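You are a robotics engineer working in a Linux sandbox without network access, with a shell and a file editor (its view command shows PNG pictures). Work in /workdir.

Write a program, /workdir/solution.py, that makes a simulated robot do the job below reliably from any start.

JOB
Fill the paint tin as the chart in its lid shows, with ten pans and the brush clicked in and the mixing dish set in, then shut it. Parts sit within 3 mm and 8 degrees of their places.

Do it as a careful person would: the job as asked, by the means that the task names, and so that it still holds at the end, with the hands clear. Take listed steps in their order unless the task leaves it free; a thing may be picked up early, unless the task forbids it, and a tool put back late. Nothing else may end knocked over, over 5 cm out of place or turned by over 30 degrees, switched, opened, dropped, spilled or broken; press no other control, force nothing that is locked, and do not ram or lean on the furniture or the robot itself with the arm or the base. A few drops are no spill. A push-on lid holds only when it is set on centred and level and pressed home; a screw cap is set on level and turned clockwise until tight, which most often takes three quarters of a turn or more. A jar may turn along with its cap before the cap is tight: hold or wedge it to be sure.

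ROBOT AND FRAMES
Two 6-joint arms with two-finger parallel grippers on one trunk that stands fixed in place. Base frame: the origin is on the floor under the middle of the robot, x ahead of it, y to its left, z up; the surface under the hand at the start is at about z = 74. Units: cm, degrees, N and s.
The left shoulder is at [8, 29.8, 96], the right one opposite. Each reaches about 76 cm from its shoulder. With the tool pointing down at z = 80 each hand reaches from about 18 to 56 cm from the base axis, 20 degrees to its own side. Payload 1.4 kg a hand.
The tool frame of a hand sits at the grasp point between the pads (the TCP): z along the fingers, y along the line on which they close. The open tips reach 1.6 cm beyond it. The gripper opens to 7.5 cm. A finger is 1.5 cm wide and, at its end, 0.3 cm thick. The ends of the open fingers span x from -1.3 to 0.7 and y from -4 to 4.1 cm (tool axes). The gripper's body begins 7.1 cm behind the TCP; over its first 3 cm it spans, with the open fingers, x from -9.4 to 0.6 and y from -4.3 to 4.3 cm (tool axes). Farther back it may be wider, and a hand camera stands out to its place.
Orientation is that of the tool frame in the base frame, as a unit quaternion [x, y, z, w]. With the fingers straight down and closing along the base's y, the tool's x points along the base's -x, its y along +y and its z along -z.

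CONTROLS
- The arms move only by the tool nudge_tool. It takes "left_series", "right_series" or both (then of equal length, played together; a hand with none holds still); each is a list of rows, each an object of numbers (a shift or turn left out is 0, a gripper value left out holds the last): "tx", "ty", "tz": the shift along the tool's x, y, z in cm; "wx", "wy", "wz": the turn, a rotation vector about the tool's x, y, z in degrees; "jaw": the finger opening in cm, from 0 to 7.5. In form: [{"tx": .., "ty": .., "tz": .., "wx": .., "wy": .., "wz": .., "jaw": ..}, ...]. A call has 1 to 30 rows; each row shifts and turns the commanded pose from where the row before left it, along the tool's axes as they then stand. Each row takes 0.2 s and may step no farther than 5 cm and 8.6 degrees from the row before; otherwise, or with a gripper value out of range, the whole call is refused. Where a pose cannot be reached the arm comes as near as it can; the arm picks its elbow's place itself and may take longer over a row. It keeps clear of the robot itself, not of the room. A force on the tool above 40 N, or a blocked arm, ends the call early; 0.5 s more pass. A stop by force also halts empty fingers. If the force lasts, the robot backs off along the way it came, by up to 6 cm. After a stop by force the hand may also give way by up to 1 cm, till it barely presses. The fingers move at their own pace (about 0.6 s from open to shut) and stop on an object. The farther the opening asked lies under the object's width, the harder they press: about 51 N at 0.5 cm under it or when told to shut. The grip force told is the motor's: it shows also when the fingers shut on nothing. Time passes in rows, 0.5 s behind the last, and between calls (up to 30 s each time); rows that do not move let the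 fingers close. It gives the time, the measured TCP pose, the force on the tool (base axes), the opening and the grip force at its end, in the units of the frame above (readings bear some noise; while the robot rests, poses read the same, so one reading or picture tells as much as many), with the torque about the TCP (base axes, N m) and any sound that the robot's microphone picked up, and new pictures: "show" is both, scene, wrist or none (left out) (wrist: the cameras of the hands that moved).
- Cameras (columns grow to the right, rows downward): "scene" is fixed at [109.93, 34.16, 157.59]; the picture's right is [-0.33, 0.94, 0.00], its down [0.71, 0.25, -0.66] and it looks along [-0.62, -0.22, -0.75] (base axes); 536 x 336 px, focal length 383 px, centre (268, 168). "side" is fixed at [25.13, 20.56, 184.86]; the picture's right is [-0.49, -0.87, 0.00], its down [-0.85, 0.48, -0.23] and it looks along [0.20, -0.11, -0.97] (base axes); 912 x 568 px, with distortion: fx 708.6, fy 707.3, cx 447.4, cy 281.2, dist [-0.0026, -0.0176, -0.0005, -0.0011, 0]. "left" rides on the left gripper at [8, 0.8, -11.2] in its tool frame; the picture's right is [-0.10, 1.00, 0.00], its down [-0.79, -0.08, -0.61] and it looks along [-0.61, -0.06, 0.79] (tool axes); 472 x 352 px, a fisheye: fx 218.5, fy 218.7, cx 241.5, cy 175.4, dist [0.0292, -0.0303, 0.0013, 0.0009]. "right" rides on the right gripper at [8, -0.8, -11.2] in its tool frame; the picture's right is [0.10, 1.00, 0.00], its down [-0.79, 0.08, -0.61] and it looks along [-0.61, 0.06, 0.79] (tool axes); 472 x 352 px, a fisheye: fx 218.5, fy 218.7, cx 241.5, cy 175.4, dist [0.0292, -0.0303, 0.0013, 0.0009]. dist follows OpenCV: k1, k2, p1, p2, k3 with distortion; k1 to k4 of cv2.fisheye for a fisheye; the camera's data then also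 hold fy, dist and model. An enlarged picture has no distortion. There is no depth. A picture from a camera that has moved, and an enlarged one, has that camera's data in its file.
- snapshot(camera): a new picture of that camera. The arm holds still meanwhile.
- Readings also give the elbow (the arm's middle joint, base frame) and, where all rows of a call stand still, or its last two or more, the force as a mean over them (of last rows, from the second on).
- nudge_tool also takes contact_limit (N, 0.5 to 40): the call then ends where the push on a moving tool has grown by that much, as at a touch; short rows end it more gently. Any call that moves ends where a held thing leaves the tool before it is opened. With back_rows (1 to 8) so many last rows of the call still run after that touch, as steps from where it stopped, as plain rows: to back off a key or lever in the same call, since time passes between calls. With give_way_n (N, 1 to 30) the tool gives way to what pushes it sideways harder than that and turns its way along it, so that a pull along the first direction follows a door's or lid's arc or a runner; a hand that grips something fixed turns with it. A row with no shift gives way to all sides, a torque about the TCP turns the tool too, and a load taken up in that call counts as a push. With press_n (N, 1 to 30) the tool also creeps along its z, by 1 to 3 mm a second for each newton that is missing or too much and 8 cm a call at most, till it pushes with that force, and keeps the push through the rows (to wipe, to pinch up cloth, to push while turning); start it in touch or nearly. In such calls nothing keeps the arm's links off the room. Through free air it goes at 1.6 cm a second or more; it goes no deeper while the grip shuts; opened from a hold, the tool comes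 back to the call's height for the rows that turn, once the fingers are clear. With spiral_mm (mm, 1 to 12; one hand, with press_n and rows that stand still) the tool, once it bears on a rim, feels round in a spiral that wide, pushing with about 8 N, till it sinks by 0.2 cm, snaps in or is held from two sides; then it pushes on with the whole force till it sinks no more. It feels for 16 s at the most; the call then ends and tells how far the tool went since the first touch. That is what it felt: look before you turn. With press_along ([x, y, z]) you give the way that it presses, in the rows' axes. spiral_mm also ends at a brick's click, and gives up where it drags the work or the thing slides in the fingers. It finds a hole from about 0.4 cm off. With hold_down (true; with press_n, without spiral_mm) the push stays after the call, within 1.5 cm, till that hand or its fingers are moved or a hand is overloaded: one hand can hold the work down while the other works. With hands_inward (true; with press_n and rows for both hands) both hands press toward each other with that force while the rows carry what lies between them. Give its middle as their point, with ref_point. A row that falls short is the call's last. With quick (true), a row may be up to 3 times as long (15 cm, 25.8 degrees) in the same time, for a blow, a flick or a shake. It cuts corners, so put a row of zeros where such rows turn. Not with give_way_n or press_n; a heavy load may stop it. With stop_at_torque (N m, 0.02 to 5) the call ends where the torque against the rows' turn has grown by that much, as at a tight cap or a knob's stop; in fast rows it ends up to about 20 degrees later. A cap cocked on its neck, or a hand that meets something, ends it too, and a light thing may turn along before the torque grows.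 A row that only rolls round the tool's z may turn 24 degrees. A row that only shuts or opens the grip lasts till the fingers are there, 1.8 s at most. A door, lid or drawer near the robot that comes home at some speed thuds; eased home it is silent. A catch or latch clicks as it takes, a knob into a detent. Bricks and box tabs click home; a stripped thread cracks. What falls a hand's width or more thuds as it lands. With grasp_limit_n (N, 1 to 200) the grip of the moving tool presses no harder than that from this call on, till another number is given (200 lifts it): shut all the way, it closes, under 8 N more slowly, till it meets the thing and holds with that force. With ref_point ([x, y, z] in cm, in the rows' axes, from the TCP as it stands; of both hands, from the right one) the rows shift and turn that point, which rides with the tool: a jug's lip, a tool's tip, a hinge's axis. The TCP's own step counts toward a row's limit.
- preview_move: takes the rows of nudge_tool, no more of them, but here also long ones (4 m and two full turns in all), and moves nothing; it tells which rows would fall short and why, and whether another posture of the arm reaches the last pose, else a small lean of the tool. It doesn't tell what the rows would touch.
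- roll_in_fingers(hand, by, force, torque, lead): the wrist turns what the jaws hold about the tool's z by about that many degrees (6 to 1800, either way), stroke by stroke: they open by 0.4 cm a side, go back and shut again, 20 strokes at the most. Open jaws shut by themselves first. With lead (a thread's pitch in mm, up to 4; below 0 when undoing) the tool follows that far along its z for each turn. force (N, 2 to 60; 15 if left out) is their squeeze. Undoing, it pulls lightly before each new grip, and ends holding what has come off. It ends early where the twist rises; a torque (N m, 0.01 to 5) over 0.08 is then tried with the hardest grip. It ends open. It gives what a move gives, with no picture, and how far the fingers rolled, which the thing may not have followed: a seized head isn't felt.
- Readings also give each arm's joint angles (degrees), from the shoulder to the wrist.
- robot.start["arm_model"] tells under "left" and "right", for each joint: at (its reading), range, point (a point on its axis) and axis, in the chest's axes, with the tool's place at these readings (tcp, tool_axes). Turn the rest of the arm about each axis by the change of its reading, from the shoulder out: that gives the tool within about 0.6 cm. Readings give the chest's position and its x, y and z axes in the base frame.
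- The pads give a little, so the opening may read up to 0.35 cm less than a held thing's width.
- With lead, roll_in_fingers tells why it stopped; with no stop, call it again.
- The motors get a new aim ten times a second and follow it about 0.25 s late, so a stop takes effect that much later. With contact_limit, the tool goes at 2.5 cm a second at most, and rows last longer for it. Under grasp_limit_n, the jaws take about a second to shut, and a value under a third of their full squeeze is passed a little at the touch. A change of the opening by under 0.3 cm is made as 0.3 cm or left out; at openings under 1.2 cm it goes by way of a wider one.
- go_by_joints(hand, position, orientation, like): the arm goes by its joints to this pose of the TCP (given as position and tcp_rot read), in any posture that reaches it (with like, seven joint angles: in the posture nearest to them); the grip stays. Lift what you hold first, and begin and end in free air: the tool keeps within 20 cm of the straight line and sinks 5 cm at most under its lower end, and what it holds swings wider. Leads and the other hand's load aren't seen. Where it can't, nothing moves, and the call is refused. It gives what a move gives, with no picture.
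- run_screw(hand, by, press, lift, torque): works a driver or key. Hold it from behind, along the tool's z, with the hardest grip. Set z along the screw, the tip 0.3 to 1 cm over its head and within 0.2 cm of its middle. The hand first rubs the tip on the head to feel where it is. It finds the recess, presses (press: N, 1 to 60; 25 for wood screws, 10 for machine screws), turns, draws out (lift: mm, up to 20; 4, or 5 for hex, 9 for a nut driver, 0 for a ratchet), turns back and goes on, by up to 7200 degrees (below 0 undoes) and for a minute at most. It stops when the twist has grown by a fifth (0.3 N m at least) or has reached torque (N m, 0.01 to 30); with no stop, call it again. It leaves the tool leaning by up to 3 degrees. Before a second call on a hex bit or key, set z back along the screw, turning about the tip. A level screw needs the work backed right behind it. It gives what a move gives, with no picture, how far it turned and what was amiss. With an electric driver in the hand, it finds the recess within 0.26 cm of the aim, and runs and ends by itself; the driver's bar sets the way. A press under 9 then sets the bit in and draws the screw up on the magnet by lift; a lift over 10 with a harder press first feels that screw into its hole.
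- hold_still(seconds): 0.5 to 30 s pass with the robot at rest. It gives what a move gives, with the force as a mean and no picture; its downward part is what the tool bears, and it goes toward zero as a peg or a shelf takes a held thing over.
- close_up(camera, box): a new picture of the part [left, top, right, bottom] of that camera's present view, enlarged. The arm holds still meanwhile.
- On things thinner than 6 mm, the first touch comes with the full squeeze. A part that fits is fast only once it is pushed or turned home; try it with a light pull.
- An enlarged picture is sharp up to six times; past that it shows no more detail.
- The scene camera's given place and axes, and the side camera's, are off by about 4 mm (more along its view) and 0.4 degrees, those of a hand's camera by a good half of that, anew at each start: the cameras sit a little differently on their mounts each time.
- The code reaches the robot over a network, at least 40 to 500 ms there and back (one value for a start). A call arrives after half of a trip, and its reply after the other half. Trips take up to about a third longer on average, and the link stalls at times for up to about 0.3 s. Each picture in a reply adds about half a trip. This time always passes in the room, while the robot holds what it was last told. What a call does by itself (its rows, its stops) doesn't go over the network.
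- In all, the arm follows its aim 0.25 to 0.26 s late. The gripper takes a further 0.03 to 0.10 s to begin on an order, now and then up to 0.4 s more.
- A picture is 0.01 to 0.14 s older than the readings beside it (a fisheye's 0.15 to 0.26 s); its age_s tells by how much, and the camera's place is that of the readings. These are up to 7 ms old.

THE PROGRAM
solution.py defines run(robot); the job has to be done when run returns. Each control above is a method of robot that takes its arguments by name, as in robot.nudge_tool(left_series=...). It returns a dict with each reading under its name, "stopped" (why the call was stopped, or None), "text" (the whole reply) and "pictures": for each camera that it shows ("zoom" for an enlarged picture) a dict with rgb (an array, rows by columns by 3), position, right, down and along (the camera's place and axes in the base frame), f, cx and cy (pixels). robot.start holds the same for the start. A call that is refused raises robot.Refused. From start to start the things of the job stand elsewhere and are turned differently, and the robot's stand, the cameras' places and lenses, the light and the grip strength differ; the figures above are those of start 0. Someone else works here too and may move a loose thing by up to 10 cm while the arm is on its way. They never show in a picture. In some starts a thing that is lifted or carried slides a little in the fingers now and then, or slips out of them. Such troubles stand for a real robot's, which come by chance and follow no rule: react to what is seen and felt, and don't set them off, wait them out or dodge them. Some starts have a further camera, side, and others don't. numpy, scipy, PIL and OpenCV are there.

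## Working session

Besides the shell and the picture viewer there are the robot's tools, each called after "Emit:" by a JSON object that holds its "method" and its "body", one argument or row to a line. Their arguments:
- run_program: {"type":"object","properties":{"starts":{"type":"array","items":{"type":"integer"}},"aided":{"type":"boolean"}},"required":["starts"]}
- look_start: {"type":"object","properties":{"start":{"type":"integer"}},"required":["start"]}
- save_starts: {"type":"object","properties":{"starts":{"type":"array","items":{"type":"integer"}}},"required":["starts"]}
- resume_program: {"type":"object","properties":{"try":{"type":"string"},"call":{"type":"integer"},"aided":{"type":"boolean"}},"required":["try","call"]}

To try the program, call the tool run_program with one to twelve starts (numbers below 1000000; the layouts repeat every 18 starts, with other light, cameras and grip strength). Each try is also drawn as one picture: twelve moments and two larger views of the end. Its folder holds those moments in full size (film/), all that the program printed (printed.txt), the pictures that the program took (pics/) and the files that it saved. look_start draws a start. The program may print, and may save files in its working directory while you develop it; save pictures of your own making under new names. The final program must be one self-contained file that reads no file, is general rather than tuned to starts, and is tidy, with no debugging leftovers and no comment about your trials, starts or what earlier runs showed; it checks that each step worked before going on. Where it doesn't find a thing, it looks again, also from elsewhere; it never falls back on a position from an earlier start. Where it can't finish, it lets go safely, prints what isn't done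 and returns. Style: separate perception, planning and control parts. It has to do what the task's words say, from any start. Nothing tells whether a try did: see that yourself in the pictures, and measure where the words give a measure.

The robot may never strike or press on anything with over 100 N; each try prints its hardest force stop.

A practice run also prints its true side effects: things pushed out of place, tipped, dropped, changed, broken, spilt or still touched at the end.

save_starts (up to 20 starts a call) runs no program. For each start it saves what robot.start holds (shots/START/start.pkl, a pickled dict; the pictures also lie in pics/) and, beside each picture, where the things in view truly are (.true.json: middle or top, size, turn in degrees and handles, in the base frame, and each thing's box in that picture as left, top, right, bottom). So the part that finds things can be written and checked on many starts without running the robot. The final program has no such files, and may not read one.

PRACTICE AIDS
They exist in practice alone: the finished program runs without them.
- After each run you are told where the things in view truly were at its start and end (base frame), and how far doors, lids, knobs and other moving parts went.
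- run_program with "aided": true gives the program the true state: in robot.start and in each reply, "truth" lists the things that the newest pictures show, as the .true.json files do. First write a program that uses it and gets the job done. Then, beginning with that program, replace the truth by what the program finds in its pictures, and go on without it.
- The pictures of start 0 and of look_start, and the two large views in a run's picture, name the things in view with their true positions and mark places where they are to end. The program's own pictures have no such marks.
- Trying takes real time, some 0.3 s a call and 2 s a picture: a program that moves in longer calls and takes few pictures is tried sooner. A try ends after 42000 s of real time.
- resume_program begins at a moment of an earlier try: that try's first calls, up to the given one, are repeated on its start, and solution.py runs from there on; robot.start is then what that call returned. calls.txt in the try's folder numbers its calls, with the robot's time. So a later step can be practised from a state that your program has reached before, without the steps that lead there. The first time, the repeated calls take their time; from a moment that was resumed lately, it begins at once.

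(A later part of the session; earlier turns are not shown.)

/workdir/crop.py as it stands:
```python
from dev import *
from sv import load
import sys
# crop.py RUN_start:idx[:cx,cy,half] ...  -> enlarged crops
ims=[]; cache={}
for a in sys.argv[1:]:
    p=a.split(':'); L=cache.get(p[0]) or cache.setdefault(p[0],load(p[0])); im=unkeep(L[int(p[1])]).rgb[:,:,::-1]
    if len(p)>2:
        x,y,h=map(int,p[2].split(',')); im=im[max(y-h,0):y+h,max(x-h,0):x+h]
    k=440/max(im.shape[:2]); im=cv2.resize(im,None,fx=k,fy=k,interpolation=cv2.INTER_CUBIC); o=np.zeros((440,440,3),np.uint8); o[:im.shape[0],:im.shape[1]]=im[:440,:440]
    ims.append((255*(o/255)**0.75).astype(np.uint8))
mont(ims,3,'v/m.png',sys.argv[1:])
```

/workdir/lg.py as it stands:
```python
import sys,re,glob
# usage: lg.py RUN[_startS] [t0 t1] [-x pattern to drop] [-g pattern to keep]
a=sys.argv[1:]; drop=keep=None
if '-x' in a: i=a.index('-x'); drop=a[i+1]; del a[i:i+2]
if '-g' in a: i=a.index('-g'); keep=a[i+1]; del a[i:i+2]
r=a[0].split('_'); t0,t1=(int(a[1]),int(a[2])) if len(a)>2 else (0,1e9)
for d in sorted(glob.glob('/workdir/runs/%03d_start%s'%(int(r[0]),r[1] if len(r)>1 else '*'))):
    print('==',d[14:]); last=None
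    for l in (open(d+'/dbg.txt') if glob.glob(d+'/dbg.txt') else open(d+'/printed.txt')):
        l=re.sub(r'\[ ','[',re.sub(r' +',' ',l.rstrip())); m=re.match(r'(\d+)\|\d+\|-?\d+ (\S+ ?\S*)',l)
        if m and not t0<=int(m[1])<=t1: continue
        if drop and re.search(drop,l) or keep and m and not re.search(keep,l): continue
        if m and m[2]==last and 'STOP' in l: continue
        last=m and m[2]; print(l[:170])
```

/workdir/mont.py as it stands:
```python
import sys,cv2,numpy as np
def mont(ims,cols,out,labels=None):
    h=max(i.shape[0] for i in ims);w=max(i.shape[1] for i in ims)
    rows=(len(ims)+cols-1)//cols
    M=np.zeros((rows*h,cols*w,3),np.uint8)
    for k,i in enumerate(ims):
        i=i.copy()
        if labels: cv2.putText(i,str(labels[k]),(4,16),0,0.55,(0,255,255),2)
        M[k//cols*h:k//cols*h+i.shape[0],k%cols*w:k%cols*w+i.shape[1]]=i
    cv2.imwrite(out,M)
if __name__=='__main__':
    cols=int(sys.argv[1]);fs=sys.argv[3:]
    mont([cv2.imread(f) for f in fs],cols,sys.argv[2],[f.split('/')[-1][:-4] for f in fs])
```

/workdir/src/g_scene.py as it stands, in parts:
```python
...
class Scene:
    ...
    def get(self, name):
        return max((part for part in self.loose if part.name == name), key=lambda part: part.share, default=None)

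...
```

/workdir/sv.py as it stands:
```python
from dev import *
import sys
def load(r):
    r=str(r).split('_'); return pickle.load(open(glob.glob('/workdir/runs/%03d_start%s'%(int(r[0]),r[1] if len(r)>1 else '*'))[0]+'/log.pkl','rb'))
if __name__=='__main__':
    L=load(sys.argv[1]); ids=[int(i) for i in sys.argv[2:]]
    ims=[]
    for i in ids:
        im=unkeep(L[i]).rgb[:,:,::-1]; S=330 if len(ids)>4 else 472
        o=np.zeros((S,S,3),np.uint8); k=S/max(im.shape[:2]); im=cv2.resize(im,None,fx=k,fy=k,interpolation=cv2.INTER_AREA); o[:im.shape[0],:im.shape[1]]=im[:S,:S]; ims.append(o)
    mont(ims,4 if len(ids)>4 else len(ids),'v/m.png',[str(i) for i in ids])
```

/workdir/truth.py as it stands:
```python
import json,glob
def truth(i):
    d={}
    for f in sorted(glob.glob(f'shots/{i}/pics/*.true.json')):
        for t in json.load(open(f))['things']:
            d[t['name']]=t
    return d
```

Emit:
{"method": "run_program", "body": {
  "starts": [6,7,9,10,11],
  "aided": true
}}

```text
start 6: the program ran to its end; ended at 1119 s after 679 calls; force stops 0; side effects: none; picture: runs/040_start6/film.png
truly, at the start (base frame, cm): paint tin middle [41.7, 12.4, 75.4], turned 14.0 degrees; mixing dish middle [48.9, 41.6, 75.3], turned 166.0 degrees; yellow paint pan middle [54.5, 19.4, 75.3], turned 2.0 degrees; orange paint pan middle [65.3, -13.6, 75.3], turned 83.0 degrees; red paint pan middle [41.2, 37.5, 75.3], turned -143.0 degrees; pink paint pan middle [40.3, -11.6, 75.0], turned 88.0 degrees; purple paint pan middle [58.5, 45.0, 75.3], turned 22.0 degrees; blue paint pan middle [45.1, -16.8, 75.3], turned 72.0 degrees; teal paint pan middle [61.0, -4.9, 75.3], turned -119.0 degrees; green paint pan middle [58.8, 21.8, 75.3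], turned 62.0 degrees; brown paint pan middle [61.0, -30.0, 75.3], turned -21.0 degrees; black paint pan middle [58.0, 32.9, 75.3], turned -164.0 degrees; pocket brush middle [64.2, 40.2, 75.8], turned -90.0 degrees; paint tin lid middle [38.9, 23.9, 75.4], turned to 180.0 degrees (shut 0.0, open 180.0); grey work mat middle [56.0, 5.0, 74.4], turned -90.0 degrees; white paint pan middle [48.6, -24.8, 75.3], turned -91.0 degrees
truly, at the end (base frame, cm): paint tin middle [41.8, 12.1, 75.4], turned 14.0 degrees; mixing dish middle [47.4, 13.4, 75.7], turned 14.0 degrees; yellow paint pan middle [34.6, 13.0, 75.7], turned 14.0 degrees; orange paint pan middle [36.7, 13.6, 75.7], turned -166.0 degrees; red paint pan middle [38.9, 14.1, 75.7], turned -166.0 degrees; pink paint pan middle [41.0, 14.6, 75.7], turned -166.0 degrees; purple paint pan middle [43.1, 15.2, 75.7], turned 14.0 degrees; blue paint pan middle [35.9, 7.8, 75.7], turned 13.0 degrees; teal paint pan middle [38.0, 8.3, 75.7], turned -167.0 degrees; green paint pan middle [40.2, 8.9, 75.7], turned -166.0 degrees; brown paint pan middle [42.3, 9.4, 75.7], turned 14.0 degrees; black paint pan middle [44.4, 9.9, 75.7], turned -166.0 degrees; pocket brush middle [39.4, 11.5, 75.8], turned 14.0 degrees; white paint pan middle [48.6, -24.8, 75.3], turned -91.0 degrees; grey paint pan middle [56.1, 28.3, 75.3], turned -80.0 degrees; paint tin lid middle [41.8, 12.1, 76.8], turned to -0.0 degrees (shut 0.0, open 180.0)
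truly, parts that move: paint tin lid turns from 0 (shut) to 180 (open) degrees: 180 at the start, -0 to 180 on the way, -0 at the end
The tin is filled and shut.

start 7: the program ran to its end; ended at 6682 s after 5378 calls; force stops 0; side effects: none; picture: runs/040_start7/film.png
truly, at the start (base frame, cm): paint tin middle [44.6, 6.8, 75.4], turned 87.0 degrees; mixing dish middle [47.6, 36.9, 75.3], turned 76.0 degrees; yellow paint pan middle [55.2, 45.5, 75.3], turned 109.0 degrees; orange paint pan middle [56.2, 6.8, 75.3], turned 87.0 degrees; red paint pan middle [68.0, 29.8, 75.3], turned 138.0 degrees; pink paint pan middle [47.1, -16.5, 75.3], turned 165.0 degrees; purple paint pan middle [61.2, 13.1, 75.3], turned -87.0 degrees; blue paint pan middle [43.6, -9.8, 75.3], turned -171.0 degrees; teal paint pan middle [55.1, -10.5, 75.3], turned -89.0 degrees; green paint pan middle [55.0, 22.4, 75.3], turned -167.0 degrees; brown paint pan middle [58.3, -6.4, 75.3], turned 35.0 degrees; black paint pan middle [40.2, 39.1, 74.9], turned 6.0 degrees; pocket brush middle [64.2, 40.2, 75.8], turned -90.0 degrees; paint tin lid middle [32.8, 7.4, 75.4], turned to 180.0 degrees (shut 0.0, open 180.0); grey paint pan middle [56.1, 28.3, 75.3], turned -80.0 degrees; white paint pan middle [48.6, -24.8, 75.3], turned -91.0 degrees
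truly, at the end (base frame, cm): paint tin middle [44.0, 6.7, 75.4], turned 86.0 degrees; mixing dish middle [44.4, 12.5, 75.7], turned 85.0 degrees; yellow paint pan middle [40.8, 0.1, 75.7], turned -94.0 degrees; orange paint pan middle [40.9, 2.3, 75.7], turned -94.0 degrees; red paint pan middle [41.1, 4.5, 75.7], turned 86.0 degrees; pink paint pan middle [41.2, 6.7, 75.7], turned -95.0 degrees; purple paint pan middle [41.4, 8.9, 75.7], turned 85.0 degrees; blue paint pan middle [46.1, -0.3, 75.7], turned -94.0 degrees; teal paint pan middle [46.3, 1.9, 75.7], turned -94.0 degrees; green paint pan middle [46.5, 4.1, 75.7], turned -95.0 degrees; brown paint pan middle [46.6, 6.3, 75.7], turned 86.0 degrees; black paint pan middle [46.6, 8.5, 75.9], turned -94.0 degrees; pocket brush middle [43.8, 4.2, 75.8], turned 85.0 degrees; white paint pan middle [48.6, -24.8, 75.3], turned -91.0 degrees; grey paint pan middle [56.1, 28.3, 75.3], turned -79.0 degrees
truly, parts that move: paint tin lid turns from 0 (shut) to 180 (open) degrees: 180 at the start, 180 to 180 on the way, 180 at the end
Not done: black is not in its place; dish is not in its place; the lid is left open.

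start 9: the program ran to its end; ended at 2819 s after 1609 calls; force stops 0; side effects: none; picture: runs/040_start9/film.png
truly, at the start (base frame, cm): paint tin middle [52.9, 8.9, 75.4], turned 91.0 degrees; mixing dish middle [39.7, 35.2, 75.3], turned 6.0 degrees; yellow paint pan middle [64.1, 15.9, 75.3], turned -16.0 degrees; orange paint pan middle [60.0, -9.3, 75.3], turned 17.0 degrees; red paint pan middle [51.3, 40.2, 75.3], turned -154.0 degrees; pink paint pan middle [42.1, -5.8, 75.3], turned 121.0 degrees; purple paint pan middle [53.2, 45.4, 75.3], turned 10.0 degrees; blue paint pan middle [42.6, -20.1, 75.3], turned -93.0 degrees; teal paint pan middle [59.7, -28.4, 75.3], turned 67.0 degrees; green paint pan middle [58.3, 20.8, 75.3], turned 96.0 degrees; brown paint pan middle [62.5, -22.9, 75.3], turned 54.0 degrees; black paint pan middle [66.3, 32.8, 75.3], turned -140.0 degrees; pocket brush middle [62.7, 41.8, 75.8], turned -89.0 degrees; white paint pan middle [48.3, -23.4, 75.3], turned -90.0 degrees; paint tin lid middle [41.1, 8.7, 75.4], turned to 180.0 degrees (shut 0.0, open 180.0); grey paint pan middle [54.8, 29.8, 75.3], turned -79.0 degrees
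truly, at the end (base frame, cm): paint tin middle [54.3, 9.4, 75.4], turned 142.0 degrees; mixing dish middle [49.7, 13.0, 75.7], turned -38.0 degrees; yellow paint pan middle [57.9, 3.1, 75.7], turned -38.0 degrees; orange paint pan middle [56.2, 4.4, 75.7], turned -38.0 degrees; red paint pan middle [54.5, 5.8, 75.7], turned 141.0 degrees; pink paint pan middle [52.8, 7.2, 75.7], turned 142.0 degrees; purple paint pan middle [51.0, 8.5, 75.7], turned -38.0 degrees; blue paint pan middle [61.3, 7.3, 75.7], turned -38.0 degrees; teal paint pan middle [59.6, 8.7, 75.7], turned -39.0 degrees; green paint pan middle [57.8, 10.0, 75.7], turned 142.0 degrees; brown paint pan middle [56.1, 11.4, 75.7], turned 142.0 degrees; black paint pan middle [54.4, 12.8, 75.7], turned 142.0 degrees; pocket brush middle [56.2, 7.9, 75.8], turned 142.0 degrees; white paint pan middle [48.3, -23.4, 75.3], turned -90.0 degrees; grey paint pan middle [54.8, 29.8, 75.3], turned -79.0 degrees; brush rest middle [62.5, 42.7, 75.4], turned -88.0 degrees
truly, parts that move: paint tin lid turns from 0 (shut) to 180 (open) degrees: 180 at the start, -0 to 180 on the way, -0 at the end
The tin is filled and shut.

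start 10: the program ran to its end; ended at 1121 s after 740 calls; force stops 0; side effects: none; picture: runs/040_start10/film.png
truly, at the start (base frame, cm): paint tin middle [43.0, 14.1, 75.6], turned 91.0 degrees; mixing dish middle [42.7, 27.3, 75.3], turned 112.0 degrees; yellow paint pan middle [41.9, 37.0, 75.3], turned 39.0 degrees; orange paint pan middle [56.4, 5.0, 75.3], turned 127.0 degrees; red paint pan middle [57.2, 13.5, 75.3], turned 86.0 degrees; pink paint pan middle [43.2, -3.4, 75.3], turned -117.0 degrees; purple paint pan middle [54.9, 20.0, 75.3], turned 60.0 degrees; blue paint pan middle [46.6, 1.0, 75.3], turned -57.0 degrees; teal paint pan middle [60.6, -19.3, 75.3], turned -125.0 degrees; green paint pan middle [58.6, 49.8, 75.3], turned 67.0 degrees; brown paint pan middle [58.6, -3.4, 75.3], turned -46.0 degrees; black paint pan middle [45.2, 42.4, 75.3], turned -55.0 degrees; pocket brush middle [64.2, 45.2, 75.8], turned -90.0 degrees; white paint pan middle [48.6, -19.8, 75.3], turned -91.0 degrees; paint tin lid middle [31.3, 13.8, 74.7], turned to 180.0 degrees (shut 0.0, open 180.0); grey paint pan middle [56.1, 33.3, 75.3], turned -80.0 degrees
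truly, at the end (base frame, cm): paint tin middle [41.8, 11.3, 75.4], turned 65.0 degrees; mixing dish middle [44.3, 16.6, 75.7], turned 65.0 degrees; yellow paint pan middle [36.5, 6.3, 75.7], turned -115.0 degrees; orange paint pan middle [37.4, 8.3, 75.7], turned 65.0 degrees; red paint pan middle [38.3, 10.3, 75.7], turned -116.0 degrees; pink paint pan middle [39.3, 12.2, 75.7], turned -115.0 degrees; purple paint pan middle [40.2, 14.2, 75.7], turned -116.0 degrees; blue paint pan middle [41.3, 4.0, 75.7], turned -116.0 degrees; teal paint pan middle [42.3, 6.0, 75.7], turned -115.0 degrees; green paint pan middle [43.2, 7.9, 75.7], turned -115.0 degrees; brown paint pan middle [44.2, 9.9, 75.7], turned -115.0 degrees; black paint pan middle [45.1, 11.9, 75.7], turned 65.0 degrees; pocket brush middle [40.8, 9.1, 75.9], turned 64.0 degrees; grey paint pan middle [56.1, 33.3, 75.3], turned -80.0 degrees; white paint pan middle [48.6, -19.8, 75.3], turned -91.0 degrees; paint tin lid middle [41.8, 11.3, 76.8], turned to -0.0 degrees (shut 0.0, open 180.0)
truly, parts that move: paint tin lid turns from 0 (shut) to 180 (open) degrees: 180 at the start, -0 to 180 on the way, -0 at the end
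The tin is filled and shut.

start 11: the program ran to its end; ended at 1410 s after 978 calls; force stops 0; side effects: none; picture: runs/040_start11/film.png
truly, at the start (base frame, cm): paint tin middle [39.3, -6.7, 75.3], turned -5.0 degrees; mixing dish middle [55.2, 42.6, 75.3], turned -125.0 degrees; yellow paint pan middle [68.2, 17.0, 75.3], turned -134.0 degrees; orange paint pan middle [63.9, -5.1, 75.3], turned 69.0 degrees; red paint pan middle [51.0, 34.1, 75.3], turned 153.0 degrees; pink paint pan middle [42.2, -22.9, 75.3], turned -99.0 degrees; purple paint pan middle [55.2, 5.3, 75.3], turned -78.0 degrees; blue paint pan middle [50.7, -34.7, 75.3], turned 169.0 degrees; teal paint pan middle [62.6, -28.5, 75.3], turned -4.0 degrees; green paint pan middle [40.5, 26.7, 75.1], turned 28.0 degrees; brown paint pan middle [60.6, -37.5, 75.3], turned 64.0 degrees; black paint pan middle [64.0, 7.6, 75.3], turned -80.0 degrees; pocket brush middle [64.2, 35.2, 75.8], turned -90.0 degrees; paint tin lid middle [40.3, 5.1, 75.4], turned to 180.0 degrees (shut 0.0, open 180.0); white paint pan middle [48.6, -29.8, 75.3], turned -91.0 degrees; grey paint pan middle [56.1, 23.3, 75.3], turned -80.0 degrees
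truly, at the end (base frame, cm): paint tin middle [38.8, -10.9, 75.3], turned -2.0 degrees; mixing dish middle [44.5, -11.1, 76.0], turned 178.0 degrees; yellow paint pan middle [32.1, -8.0, 75.1], turned 178.0 degrees; orange paint pan middle [34.3, -8.1, 75.2], turned -2.0 degrees; red paint pan middle [36.5, -8.2, 75.4], turned 178.0 degrees; pink paint pan middle [38.7, -8.2, 75.5], turned -2.0 degrees; purple paint pan middle [40.9, -8.3, 75.7], turned -2.0 degrees; blue paint pan middle [31.9, -13.4, 75.1], turned 178.0 degrees; teal paint pan middle [34.1, -13.5, 75.2], turned -2.0 degrees; green paint pan middle [36.3, -13.6, 75.4], turned -2.0 degrees; brown paint pan middle [38.5, -13.6, 75.5], turned -2.0 degrees; black paint pan middle [40.7, -13.7, 75.7], turned 178.0 degrees; pocket brush middle [36.3, -10.9, 75.5], turned -2.0 degrees; white paint pan middle [48.6, -29.8, 75.3], turned -91.0 degrees; paint tin lid middle [38.7, -10.9, 76.6], turned to -0.0 degrees (shut 0.0, open 180.0)
truly, parts that move: paint tin lid turns from 0 (shut) to 180 (open) degrees: 180 at the start, -0 to 180 on the way, -0 at the end
The tin is filled and shut.
```

```bash
cd /workdir; python3 sm.py 40 | cut -c1-1500
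```

```text
040_start10 | yel@118 .s ora@165 .s red@267 .D.s pin@328 .s pur@374 .s blu@456 .sp tea@582 .sBp gre@647 .s? bro@816 .sss bla@864 .s dis@918 .s bru@986 .s open@999 [drag@1003] lid=97.70 standing@1075 down@1095 down@1116p | The tin is filled and shut.
040_start11 | yel@203 ......D.s ora@312 .D.s red@365 .s pin@436 .s pur@501 .s blu@588 ..s tea@688 .D.s gre@788 .ss bro@897 .D.s bla@1018 .D.s dis@1064 .s bru@1185 .sssp open@1193 lid=0.00 open@1241 lid=0.00 open@1288 [drag@1291] lid=92.10 standing@1350R down@1368 down@1378 down@1389 down@1405p | The tin is filled and shut.
040_start6 | yel@159 .ss ora@288 .D.s red@339 .s pin@387 .s pur@440 .s blu@497 .s tea@603 ...ss gre@682 .s bro@758 .s bla@841 .s [859 FORCE] dis@928 .F.s bru@1017 .s open@1031 lid=98.10 standing@1068 down@1089 down@1113p | The tin is filled and shut.
040_start7 | [410 MISSING (dish) ([1.   0.09 0.  ] 73.93)] yel@613 .D.sp red@1119 .D.s pin@1202 .s pur@1325 .D.s blu@1407 .s tea@1496 .s gre@1754 .ssssspBpBpB! gre@2366 .sssssssD.sspBpBp bro@2482 .s bla@2652 .sspBpBpB! bru@3771 .ssss [3776 CHECK (brown)] [3784 CHECK (brown)] [3789 CHECK (brown)] [4474 FILLED (orange is not in its place black is not in its place] dis@5268 .s? [5882 CHECK (brown)] [5891 CHECK (brown)] [5895 CHECK (brown)] [5895 FILLED (orange is not in its place black is not in its place] ora@5958 .s [6054 CHECK (brown orange)] [6063 CHECK (brown orange)] [6068 CHECK (brown orange)] [6665 FILLED (black is not in its place dish is not in its place) ] | Not done: black is not in its place; dish is not in its place; the lid is left open.
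040_start9 | yel@155 .s ora@738 .sD.ssssss red@1143 .sssssssD.s pin@1229 ..s pur@1295 .s blu@1437 .RD.s tea@1594 .D.s gre@1712 .ss bro@2038 .D.sssss bla@2380 .sssssssD.s dis@2431 .s bru@2590 .sspBp open@2604 [drag@2608] lid=0.00 open@2677 lid=0.00 open@2713 [drag@2717] lid=177.50 down@2792 down@2813p | The tin is filled and shut.
```

```bash
cd /workdir; python3 lg.py 40_7 0 700 -x 'line up|see tin' | cut -c1-130 | awk '!/spot/ || /dish|orange/' | head -120
```

```text
== 040_start7
12|8|0 fingers 0.85 [-0.26 0.02 0.2 ]
19|14|1 fingers 0.88 [0.26 -0. 0.14]
23|18|3 tin (0.78 273 [44.78 6.77 74.68] None)
29|22|5 tin (0.80 326 [44.13 8.08 74.67] None)
33|26|7 tin (0.76 290 [44.39 7.72 74.75] None)
38|30|9 tin (0.81 334 [44.06 8.44 74.88] None)
43|34|11 tin (0.78 294 [44.02 8.04 74.51] None)
47|38|13 tin (0.77 316 [44.08 7.94 74.76] None)
52|42|15 tin (0.76 282 [44.38 7.69 74.77] None)
57|46|17 tin (0.79 320 [44.08 8.48 74.9 ] None)
68|52|19 tin (0.91 319 [44.73 6.31 74.61] (yellow orange red pink purple blue teal green brown black))
78|58|21 tin (0.79 326 [44.22 8.2 74.73] None)
82|62|23 tin (0.78 297 [44.35 7.66 74.73] None)
87|66|25 tin (0.81 334 [44.05 8.46 74.89] None)
97|72|27 tin None
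105|78|29 tin None
110|82|31 tin None
115|86|33 tin None
120|90|35 tin None
126|94|37 tin (0.69 225 [44.24 8.86 74.39] None)
130|98|39 tin (0.78 299 [44.18 8.05 74.67] None)
135|102|41 tin (0.85 317 [44.42 7.79 74.64] None)
140|106|43 tin (0.79 320 [44.07 8.46 74.85] None)
151|112|45 tin (0.86 300 [44.67 6.2 74.77] (yellow orange red pink purple blue teal green brown black))
174|132|59 spot [57.69 -4.1 75.2 ] 10.59 ((orange 0.65))
253|197|106 spot [61.62 12.51 75.2 ] 13.84 ((orange 0.97) (purple 0.88))
410|356|239 MISSING (dish) ([1. 0.09 0. ] 73.93)
410|356|239 PART yellow 0 yellow [54.24 46.42 73.25]
432|361|240 hover yellow ((yellow 0.85)) [-1.13 -0.46 1.9 -0.3 1.22 -0.21]
432|361|240 plan 7.92 4 -8 3.00 False
436|363|241 take (0.88 12.29 [0. -0.19 -1.47 -0.05 0. 0.48])
452|370|242 take (0.83 0.40 [-0.08 0.18 -0.02 -0.11 -0.13 0.06])
454|371|242 gripped 2.88 57.50
462|377|243 clutter inf [54.93 37.2 75.2 ]
468|380|244 clutter inf [48.75 21.61 75.2 ]
471|383|245 clutter inf [48.32 26.59 75.2 ]
474|386|246 clutter inf [46.04 23.89 75.2 ]
477|389|247 clutter inf [45.61 28.87 75.2 ]
480|392|248 clutter inf [43.77 21.18 75.2 ]
483|395|249 clutter inf [43.34 26.16 75.2 ]
486|398|250 clutter inf [42.91 31.14 75.2 ]
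499|404|250 set down [53.9 36.92 74.87] [-6.3 -1.3 5.1]
505|408|250 PART yellow 1 yellow [53.9 36.92 74.87]
508|411|251 hover yellow ((yellow 0.90)) [-0.01 0.22 0.27 -0.05 -0.94 -0.41]
508|411|251 plan 0.03 4 0.00 3.00 True
512|413|252 take (0.91 9.62 [0.06 0.13 -1.16 -0.43 0.56 0.14])
528|420|253 take (0.89 0.34 [-0.07 -0.09 -0.04 0.72 -0.37 0.14])
530|421|253 gripped 2.88 57.00
547|429|255 held (0.95 [-0.04 -0.01 0.14 -0.32 4.37 -0.68])
551|432|257 held (1.00 [-0. 0. -0. -0.01 -0. 0.02])
561|437|259 held (1.00 [0. 0. 0. -0.01 0. 0.01])
564|440|261 sunk 0.16 0.16 [-2.2 1.7 3.3] False
567|441|261 press 6 [-3.1 2.4 7.4] False
568|442|261 press 11 [-2.3 1.1 12. ] False
570|443|261 press 16 [-1.5 2.5 17.6] False
571|444|261 press 21 [-3.2 2.8 22.7] False
573|445|261 press 26 [-1.5 1.9 27.8] False
580|451|263 seated yellow (1.00 [0.06 -0.01 0.1 0.68 -1.27 0.19])
599|459|265 poke 0.21
605|462|265 press 6 [-5.4 -6.5 8. ] False
606|463|265 press 11 [0.4 -1.7 13.3] False
608|464|265 press 16 [-4.1 -3.7 17.8] False
609|465|265 heard: snap
609|465|265 press 21 [-2.8 -1.4 23.3] True
613|467|265 DONE yellow True True
613|467|265 PART orange 0 orange [56.47 6.39 74.62]
624|472|266 hover orange ((yellow 0.71)) [0.74 0.85 0.48 3.95 -2.5 2.74]
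629|477|269 PART orange 1 orange [58.93 -5.25 73.09]
642|482|270 hover orange ((brown 0.98)) [-1.39 -0.37 2.31 -2.44 -1.95 -3.47]
646|487|273 spot [56.52 7.12 75.2 ] 22.07 ((orange 0.96) (purple 0.96) (purple 0.59))
646|488|274 PART orange 2 orange [56.18 6.77 75.28]
659|493|275 hover orange ((orange 0.76)) [0.45 -0.05 -0.25 4.25 -0.52 3.79]
659|493|275 plan 5.05 -26 0.00 3.00 True
662|495|276 take (0.97 9.16 [0.34 0.32 -1.06 -1.81 -1.45 -1.63])
671|499|277 take (0.76 1.53 [0.03 -0.22 -0.19 -0.61 -1.77 -0.39])
674|501|278 take (0.87 0.67 [-0.01 -0.02 -0.09 -0.09 -1.32 -0.01])
676|502|278 gripped 2.91 57.30
690|511|280 clutter inf [55.06 35.66 75.2 ]
694|514|281 clutter inf [48.67 22.56 75.2 ]
697|517|282 clutter inf [48.24 27.54 75.2 ]
700|520|283 clutter inf [45.96 24.84 75.2 ]
```

View /workdir/runs/040_start7/film.png

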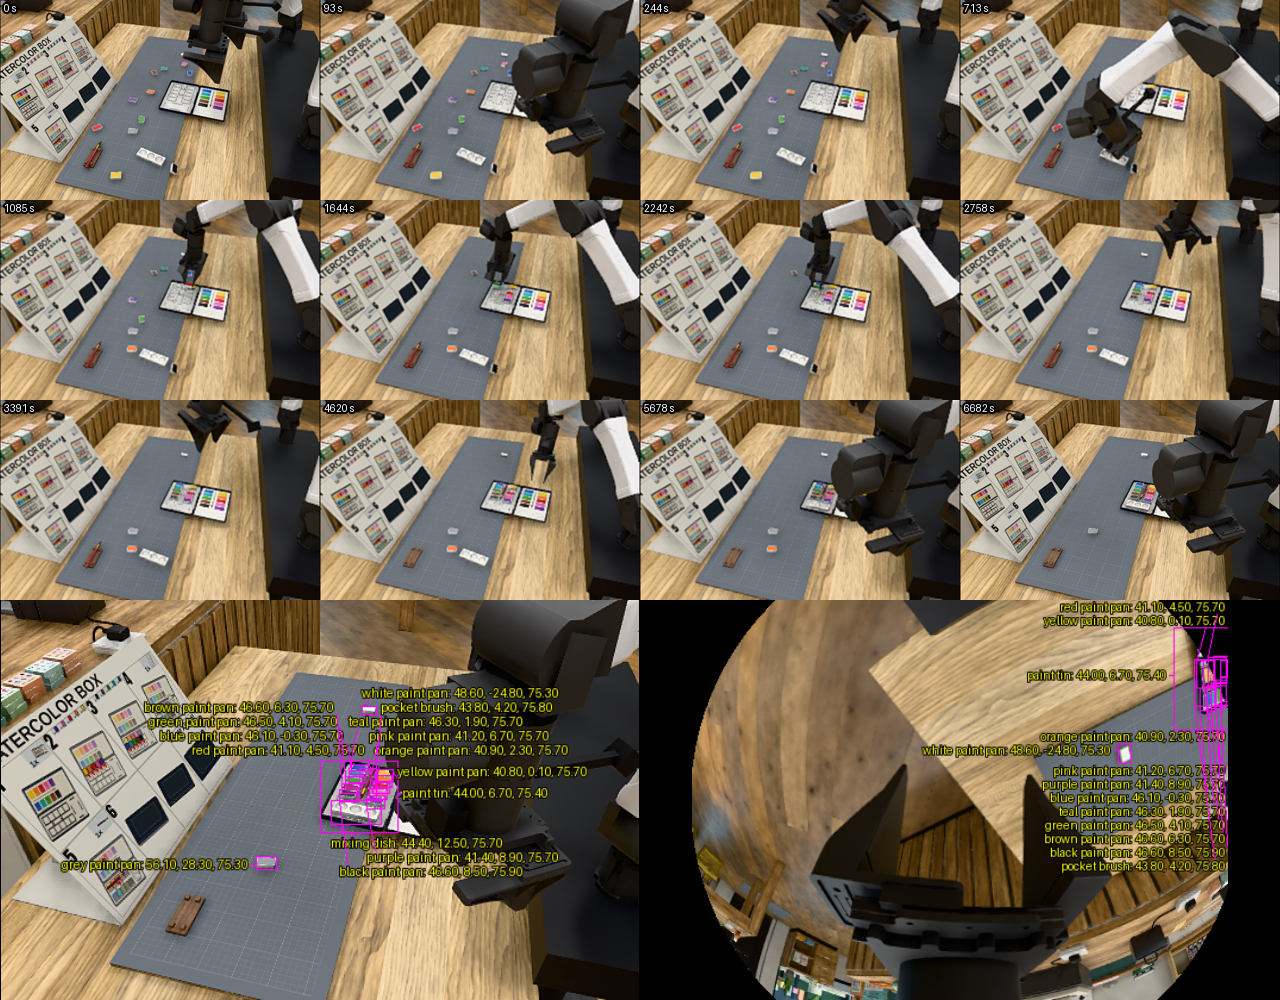

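```bash
cd /workdir; python3 crop.py 40_7:5 40_7:19 40_7:243 40_7:240 40_7:266 40_7:254; python3 lg.py 40_7 700 1000 -x 'line up|see tin|clutter' | cut -c1-130 | head -40; python3 lg.py 40_7 530 1120 -g 'see tin' | cut -c1-100 | head -8
```

```text
== 040_start7
724|538|287 set down [54.03 35.15 74.92] [-7.8 -2.4 4.9]
730|542|287 PART orange 3 orange [54.03 35.15 74.92]
738|545|288 hover orange ((yellow 0.74) (blank 0.72)) [0.41 0.51 0.41 -0.18 -3.06 -0.13]
743|549|290 spot [55. 22.39 75.2 ] 19.80 ((green 0.68) (blank 0.90))
743|550|291 spot [53.5 35.89 75.2 ] 16.46 ((brush 0.89) (yellow 0.69) (blank 0.96))
743|551|292 spot [66.7 30.79 75.2 ] 10.19 ((red 0.56))
743|552|293 spot [56.2 28.69 75.2 ] 9.58 ((green 0.67) (blank 0.92))
743|553|294 spot [49.3 36.49 75.2 ] 9.35 ((yellow 0.60) (blank 0.83))
743|554|295 spot [61.6 38.89 75.2 ] 7.79 ((brush 0.91) (blank 0.87))
743|555|296 spot [42.4 37.39 75.2 ] 7.49 ((blank 0.89) (blank 0.78))
743|556|297 spot [41.2 33.19 75.2 ] 2.25 ((yellow 0.66) (blank 0.97) (blank 0.78))
755|561|300 spot [55.46 22.49 75.2 ] 23.68 ((green 0.60))
755|562|301 spot [53.96 35.39 75.2 ] 17.47 ((blank 0.90))
755|563|302 spot [67.16 30.29 75.2 ] 12.67 ()
755|564|303 spot [42.86 36.29 75.2 ] 11.00 ((black 0.83) (blank 0.73))
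755|565|304 spot [56.36 28.49 75.2 ] 10.37 ((green 0.64) (blank 0.90))
755|566|305 spot [50.06 36.29 75.2 ] 8.90 ((blank 0.83))
755|567|306 spot [61.46 43.79 75.2 ] 8.79 ((brush 0.86))
755|568|307 spot [61.76 38.69 75.2 ] 6.62 ((brush 0.88))
755|569|308 spot [41.36 41.09 75.2 ] 2.78 ()
769|574|311 spot [54.43 22.61 75.2 ] 24.90 ((white 0.67) (purple 0.64) (green 0.58))
769|575|312 spot [52.63 35.81 75.2 ] 18.73 ((brush 0.87) (yellow 0.61) (blank 0.95))
769|576|313 spot [45.13 37.31 75.2 ] 13.32 ((yellow 0.61) (blank 1.00))
769|577|314 spot [55.63 28.91 75.2 ] 11.06 ((yellow 0.66) (green 0.60) (blank 0.87))
769|578|315 spot [61.63 38.51 75.2 ] 8.64 ((brush 0.86) (yellow 0.65) (blank 0.78))
769|579|316 spot [60.73 44.21 75.2 ] 7.95 ((brush 0.85) (blank 1.00))
769|580|317 spot [65.23 31.01 75.2 ] 5.95 ((blank 1.00))
769|581|318 SEARCH orange 0
782|586|321 spot [15.24 5.68 75.2 ] 7.43 ((blank 0.93))
782|587|322 spot [24.84 13.18 75.2 ] 3.53 ()
788|593|326 spot [38.26 10.06 75.2 ] 11.97 ()
788|594|327 spot [48.46 15.16 75.2 ] 10.63 ()
788|595|328 spot [48.46 1.06 75.2 ] 10.61 ()
788|596|329 spot [49.96 9.76 75.2 ] 7.72 ()
788|597|330 spot [33.16 16.66 75.2 ] 6.22 ()
788|598|331 spot [42.46 0.76 75.2 ] 5.70 ()
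788|599|332 spot [28.96 10.06 75.2 ] 4.61 ()
788|600|333 spot [38.26 16.06 75.2 ] 4.50 ()
788|601|334 spot [35.56 5.56 75.2 ] 3.71 ()
== 040_start7
544|427|254 see tin (0.73 214 [1.13 0.75 0.6 0.37 -1.71 3.38] [1.25])
547|430|256 see tin (0.72 204 [0.19 -0.11 -0.17 0.26 -0.06 0.27] [1.17])
551|433|258 see tin (0.72 203 [-0.07 0.01 -0.07 0.42 0.11 -0. ] [0.99])
561|438|260 see tin (0.72 200 [-0.02 0.03 -0.04 -0.25 0.1 -0.03] [1.3])
564|440|261 see tin (0.72 202 [-0.22 0.02 0.05 -0.06 -0.15 -0.48] [1.26])
580|450|262 see tin (0.74 230 [0.09 0.03 0.14 0.13 -0.05 0.03] [0.8])
596|457|264 see tin (1.00 310 [-0.87 -0.46 -0.24 -0.92 1.96 -3.26] [0.26])
```

View /workdir/v/m.png

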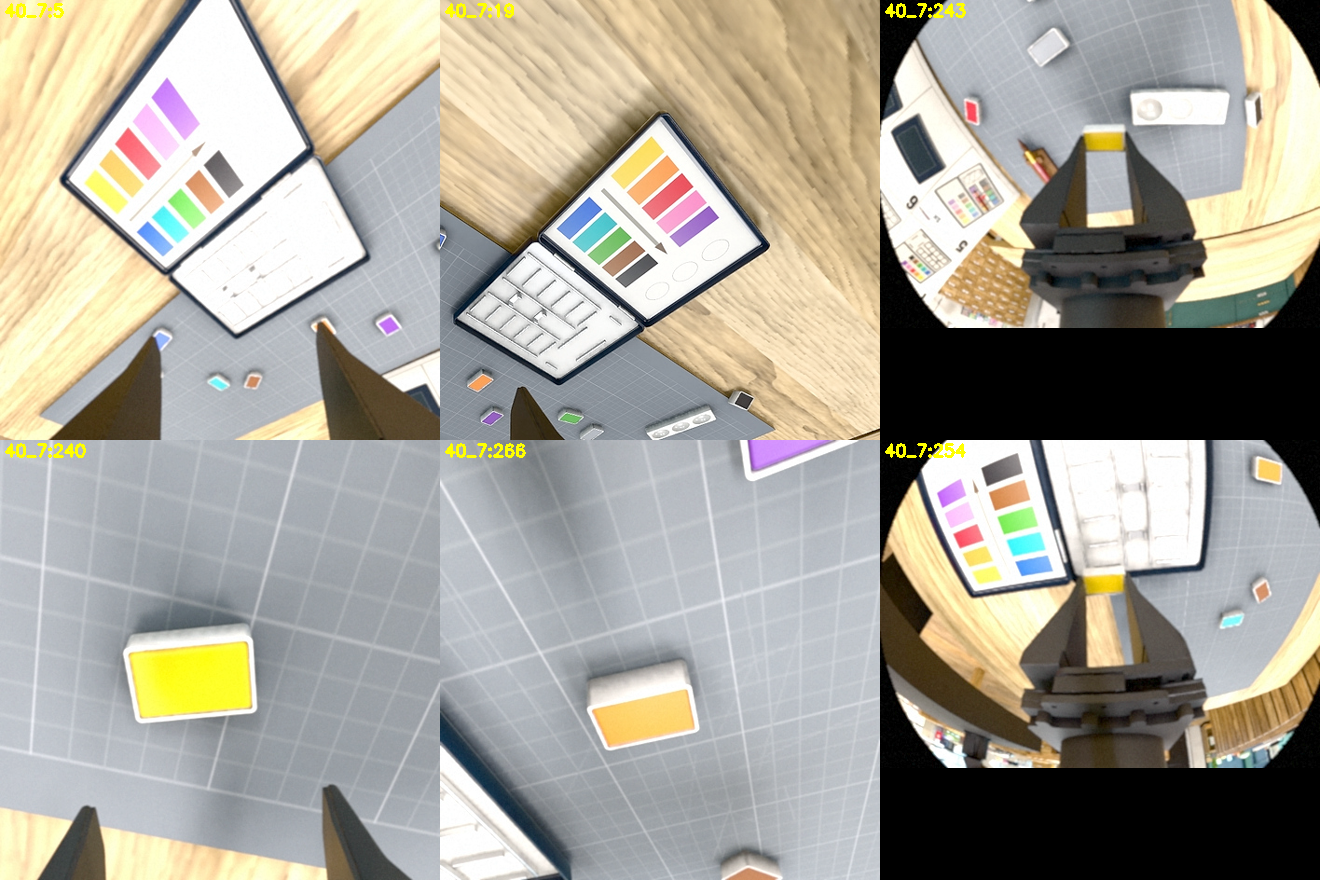

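```bash
cd /workdir
cat > t53.py <<'E'
from dev import *
import re
for d in sorted(glob.glob('runs/03[1-9]_*')+glob.glob('runs/04*')+glob.glob('runs/029*')):
    try: L=pickle.load(open(d+'/log.pkl','rb'))
    except Exception: continue
    out=[]
    st={}
    for l in L:
        n=[x for x in l['notes'] if x.startswith('see tin (')]
        if not n: continue
        v=l['view']; st.setdefault('L' if 0 else '',[])
        rgb=cv2.imdecode(l['png'],1)
        sh=float(n[0].split('(')[1].split()[0])
        st[''].append((sh,(rgb.min(2)>250).mean(),np.percentile(rgb.min(2),97)))
    if st.get(''):
        a=np.array(st['']); print(d[5:],len(a),'share p10/50',np.percentile(a[:,0],[10,50]).round(2),'clipped p50/90',np.percentile(a[:,1],[50,90]).round(3),'white p10/50/90',np.percentile(a[:,2],[10,50,90]))
E
python3 t53.py; cat src/a_geom.py | sed -n 75,211p
```

```text
029_start0 100 share p10/50 [0.92 1.  ] clipped p50/90 [0. 0.] white p10/50/90 [169.  185.  199.2]
029_start15 89 share p10/50 [0.95 0.98] clipped p50/90 [0.    0.005] white p10/50/90 [189.  215.  232.4]
029_start8 253 share p10/50 [0.96 0.99] clipped p50/90 [0. 0.] white p10/50/90 [176. 208. 232.]
031_start0 112 share p10/50 [0.92 1.  ] clipped p50/90 [0. 0.] white p10/50/90 [166. 183. 200.]
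031_start15 127 share p10/50 [0.95 0.97] clipped p50/90 [0.    0.004] white p10/50/90 [189.6 215.  230. ]
031_start2 86 share p10/50 [0.92 1.  ] clipped p50/90 [0.    0.001] white p10/50/90 [184. 203. 222.]
032_start1 250 share p10/50 [0.96 0.99] clipped p50/90 [0. 0.] white p10/50/90 [178. 194. 210.]
032_start3 101 share p10/50 [0.97 1.  ] clipped p50/90 [0.    0.001] white p10/50/90 [194. 212. 230.]
032_start4 145 share p10/50 [0.93 0.97] clipped p50/90 [0. 0.] white p10/50/90 [174.  192.  212.6]
032_start5 102 share p10/50 [0.9  0.98] clipped p50/90 [0.    0.002] white p10/50/90 [174.1 191.  213. ]
035_start3 7 share p10/50 [1. 1.] clipped p50/90 [0. 0.] white p10/50/90 [208.6 215.  224. ]
035_start4 25 share p10/50 [1. 1.] clipped p50/90 [0. 0.] white p10/50/90 [192.8 207.  223.2]
037_start1 20 share p10/50 [0.98 0.99] clipped p50/90 [0. 0.] white p10/50/90 [162.8 186.5 208. ]
037_start4 5 share p10/50 [1. 1.] clipped p50/90 [0. 0.] white p10/50/90 [182.2 199.  208.6]
037_start5 7 share p10/50 [1. 1.] clipped p50/90 [0.    0.001] white p10/50/90 [187.  206.  211.6]
038_start26 13 share p10/50 [1. 1.] clipped p50/90 [0. 0.] white p10/50/90 [160.6 180.  193.2]
038_start8 24 share p10/50 [0.98 1.  ] clipped p50/90 [0. 0.] white p10/50/90 [213.  222.5 232.8]
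039_start1 89 share p10/50 [0.91 0.99] clipped p50/90 [0. 0.] white p10/50/90 [169.8 194.  209.2]
039_start8 142 share p10/50 [0.94 0.98] clipped p50/90 [0. 0.] white p10/50/90 [195.1 215.  230.9]
040_start10 109 share p10/50 [0.94 0.98] clipped p50/90 [0.013 0.046] white p10/50/90 [221.8 242.  254. ]
040_start11 114 share p10/50 [0.88 0.99] clipped p50/90 [0. 0.] white p10/50/90 [174.3 199.5 215. ]
040_start6 82 share p10/50 [0.89 0.98] clipped p50/90 [0. 0.] white p10/50/90 [177.  197.  214.8]
040_start7 294 share p10/50 [0.71 0.73] clipped p50/90 [0.108 0.151] white p10/50/90 [217.3 255.  255. ]
040_start9 292 share p10/50 [0.94 0.97] clipped p50/90 [0.    0.003] white p10/50/90 [200.  223.5 239.9]
def length(v):
    return float(np.linalg.norm(v))


def wrap(angle, period=360.0):
    return (angle + period / 2) % period - period / 2


def heading(v):
    return float(np.degrees(np.arctan2(v[1], v[0])))


def levelled(m):
    """The pose with its z turned upright."""
    return pose(turn([0, 0, heading(m[:3, 0])]), m[:3, 3])


def angle_between(a, b):
    return float(np.degrees(np.arccos(np.clip(unit(a) @ unit(b), -1, 1))))


class View:
    """A picture together with its camera's place and lens."""

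    def __init__(self, picture):
        self.rgb = np.asarray(picture["rgb"])
        axes = np.column_stack([picture["right"], picture["down"], picture["along"]])
        u, _, vt = np.linalg.svd(axes)
        self.pose = pose(u @ vt, picture["position"])
        self.focal = np.array([picture["f"], picture.get("fy", picture["f"])], float)
        self.centre = np.array([picture["cx"], picture["cy"]], float) - 0.5
        self.fisheye = picture.get("model") == "fisheye"
        self.dist = np.asarray(picture["dist"], float) if "dist" in picture else None
        self.size = np.array(self.rgb.shape[1::-1])
        self.whiteness = (self.rgb.min(axis=2).astype(np.float32) / 255) ** GAMMA
        self.cover = np.zeros(self.rgb.shape[:2], np.uint8)

    @property
    def position(self):
        return self.pose[:3, 3]

    def project(self, points):
        """Pixels of points given in the base frame."""
        p = (np.asarray(points, float) - self.pose[:3, 3]) @ self.pose[:3, :3]
        if self.fisheye:
            r = np.maximum(np.hypot(p[..., 0], p[..., 1]), 1e-9)
            theta = np.arctan2(r, p[..., 2])
            t2, k = np.minimum(theta, 1.35) ** 2, self.dist
            bent = theta * (1 + t2 * (k[0] + t2 * (k[1] + t2 * (k[2] + t2 * k[3]))))
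            flat = p[..., :2] * (bent / r)[..., None]
        else:
            flat = p[..., :2] / np.maximum(p[..., 2:], 1e-3)
            if self.dist is not None:
                k1, k2, p1, p2, k3 = self.dist
                x, y = flat[..., 0], flat[..., 1]
                r2 = np.minimum(x * x + y * y, 1.5)
                gain = 1 + r2 * (k1 + r2 * (k2 + r2 * k3))
                flat = np.stack([x * gain + 2 * p1 * x * y + p2 * (r2 + 2 * x * x),
                                 y * gain + p1 * (r2 + 2 * y * y) + 2 * p2 * x * y], -1)
        return flat * self.focal + self.centre

    def rays(self, pixels):
        """Unit directions in the base frame through the given pixels."""
        pixels = np.asarray(pixels, float)
        flat = ((pixels - self.centre) / self.focal).reshape(-1, 2)
        if self.fisheye:
            bent = np.maximum(np.linalg.norm(flat, axis=1), 1e-9)
            theta, k = bent.copy(), self.dist
            for _ in range(8):
                t2 = np.minimum(theta, 1.35) ** 2
                theta = bent / (1 + t2 * (k[0] + t2 * (k[1] + t2 * (k[2] + t2 * k[3]))))
            local = np.column_stack([flat * (np.sin(theta) / bent)[:, None], np.cos(theta)])
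        else:
            if self.dist is not None:
                flat = cv2.undistortPoints(flat[:, None], np.eye(3), self.dist)[:, 0]
            local = unit(np.column_stack([flat, np.ones(len(flat))]))
        return (local @ self.pose[:3, :3].T).reshape(pixels.shape[:-1] + (3,))

    def scale_at(self, point):
        """Pixels per cm round a point."""
        ray = unit(point - self.position)
        across = unit(np.cross(ray, self.pose[:3, 1]))
        pixels = self.project(point + 0.01 * np.array([0 * ray, across, np.cross(ray, across)]))
        return float(np.sqrt(abs(np.linalg.det(pixels[1:] - pixels[0]))) / 0.01)

    def in_channel(self, image):
        """The same view, with another measure (0 to 1) in place of whiteness."""
        other = copy.copy(self)
        other.whiteness = np.clip(image, 0, 1).astype(np.float32)
        return other

    def uncovered(self):
        """The same view, with nothing marked as hidden."""
        other = copy.copy(self)
        other.cover = np.zeros_like(self.cover)
        return other

    def onto_plane(self, pixels, plane):
        """Where the rays through the pixels meet the xy plane of a pose."""
        rays = self.rays(pixels)
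        normal = plane[:3, 2]
        reach = (plane[:3, 3] - self.position) @ normal / (rays @ normal)
        return self.position + rays * reach[..., None]

    def shows(self, pixels, margin=2.0):
        inside = np.all((pixels >= margin) & (pixels <= self.size - 1 - margin), axis=-1)
        if self.fisheye:
            inside &= np.linalg.norm(pixels - self.centre, axis=-1) < 1.0 * self.focal[0]
        return inside

    @staticmethod
    def sample(image, pixels):
        """Interpolated values of a one-channel image at the given pixels."""
        at = np.moveaxis(np.asarray(pixels, float), -1, 0)[::-1]
        return ndimage.map_coordinates(image, at, np.float32, 1, "nearest")

    def colours(self, pixels):
        return np.stack([self.sample(self.rgb[..., c], pixels) for c in range(3)], -1)

    def covered(self, pixels):
        """Which pixels are marked as hidden by the hand or by what it holds."""
        return self.sample(self.cover, pixels) > 0

    def in_sight(self, points):
        pixels = self.project(points)
        ahead = (np.asarray(points) - self.position) @ self.pose[:3, 2] > 0
        return ahead & self.shows(pixels) & ~self.covered(pixels)

    def plan_view(self, plane, x_range, y_range, cell):
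        """The xy plane of a pose redrawn to scale (columns: x, rows: y), and where it is seen."""
        xs = np.arange(x_range[0], x_range[1], cell)
        ys = np.arange(y_range[0], y_range[1], cell)
        grid = np.stack([*np.meshgrid(xs, ys), np.zeros((len(ys), len(xs)))], -1)
        pixels = self.project(apply(plane, grid)).astype(np.float32)
        image = cv2.remap(self.rgb, pixels[..., 0], pixels[..., 1], cv2.INTER_LINEAR)
        return image, self.shows(pixels) & ~self.covered(pixels)
```

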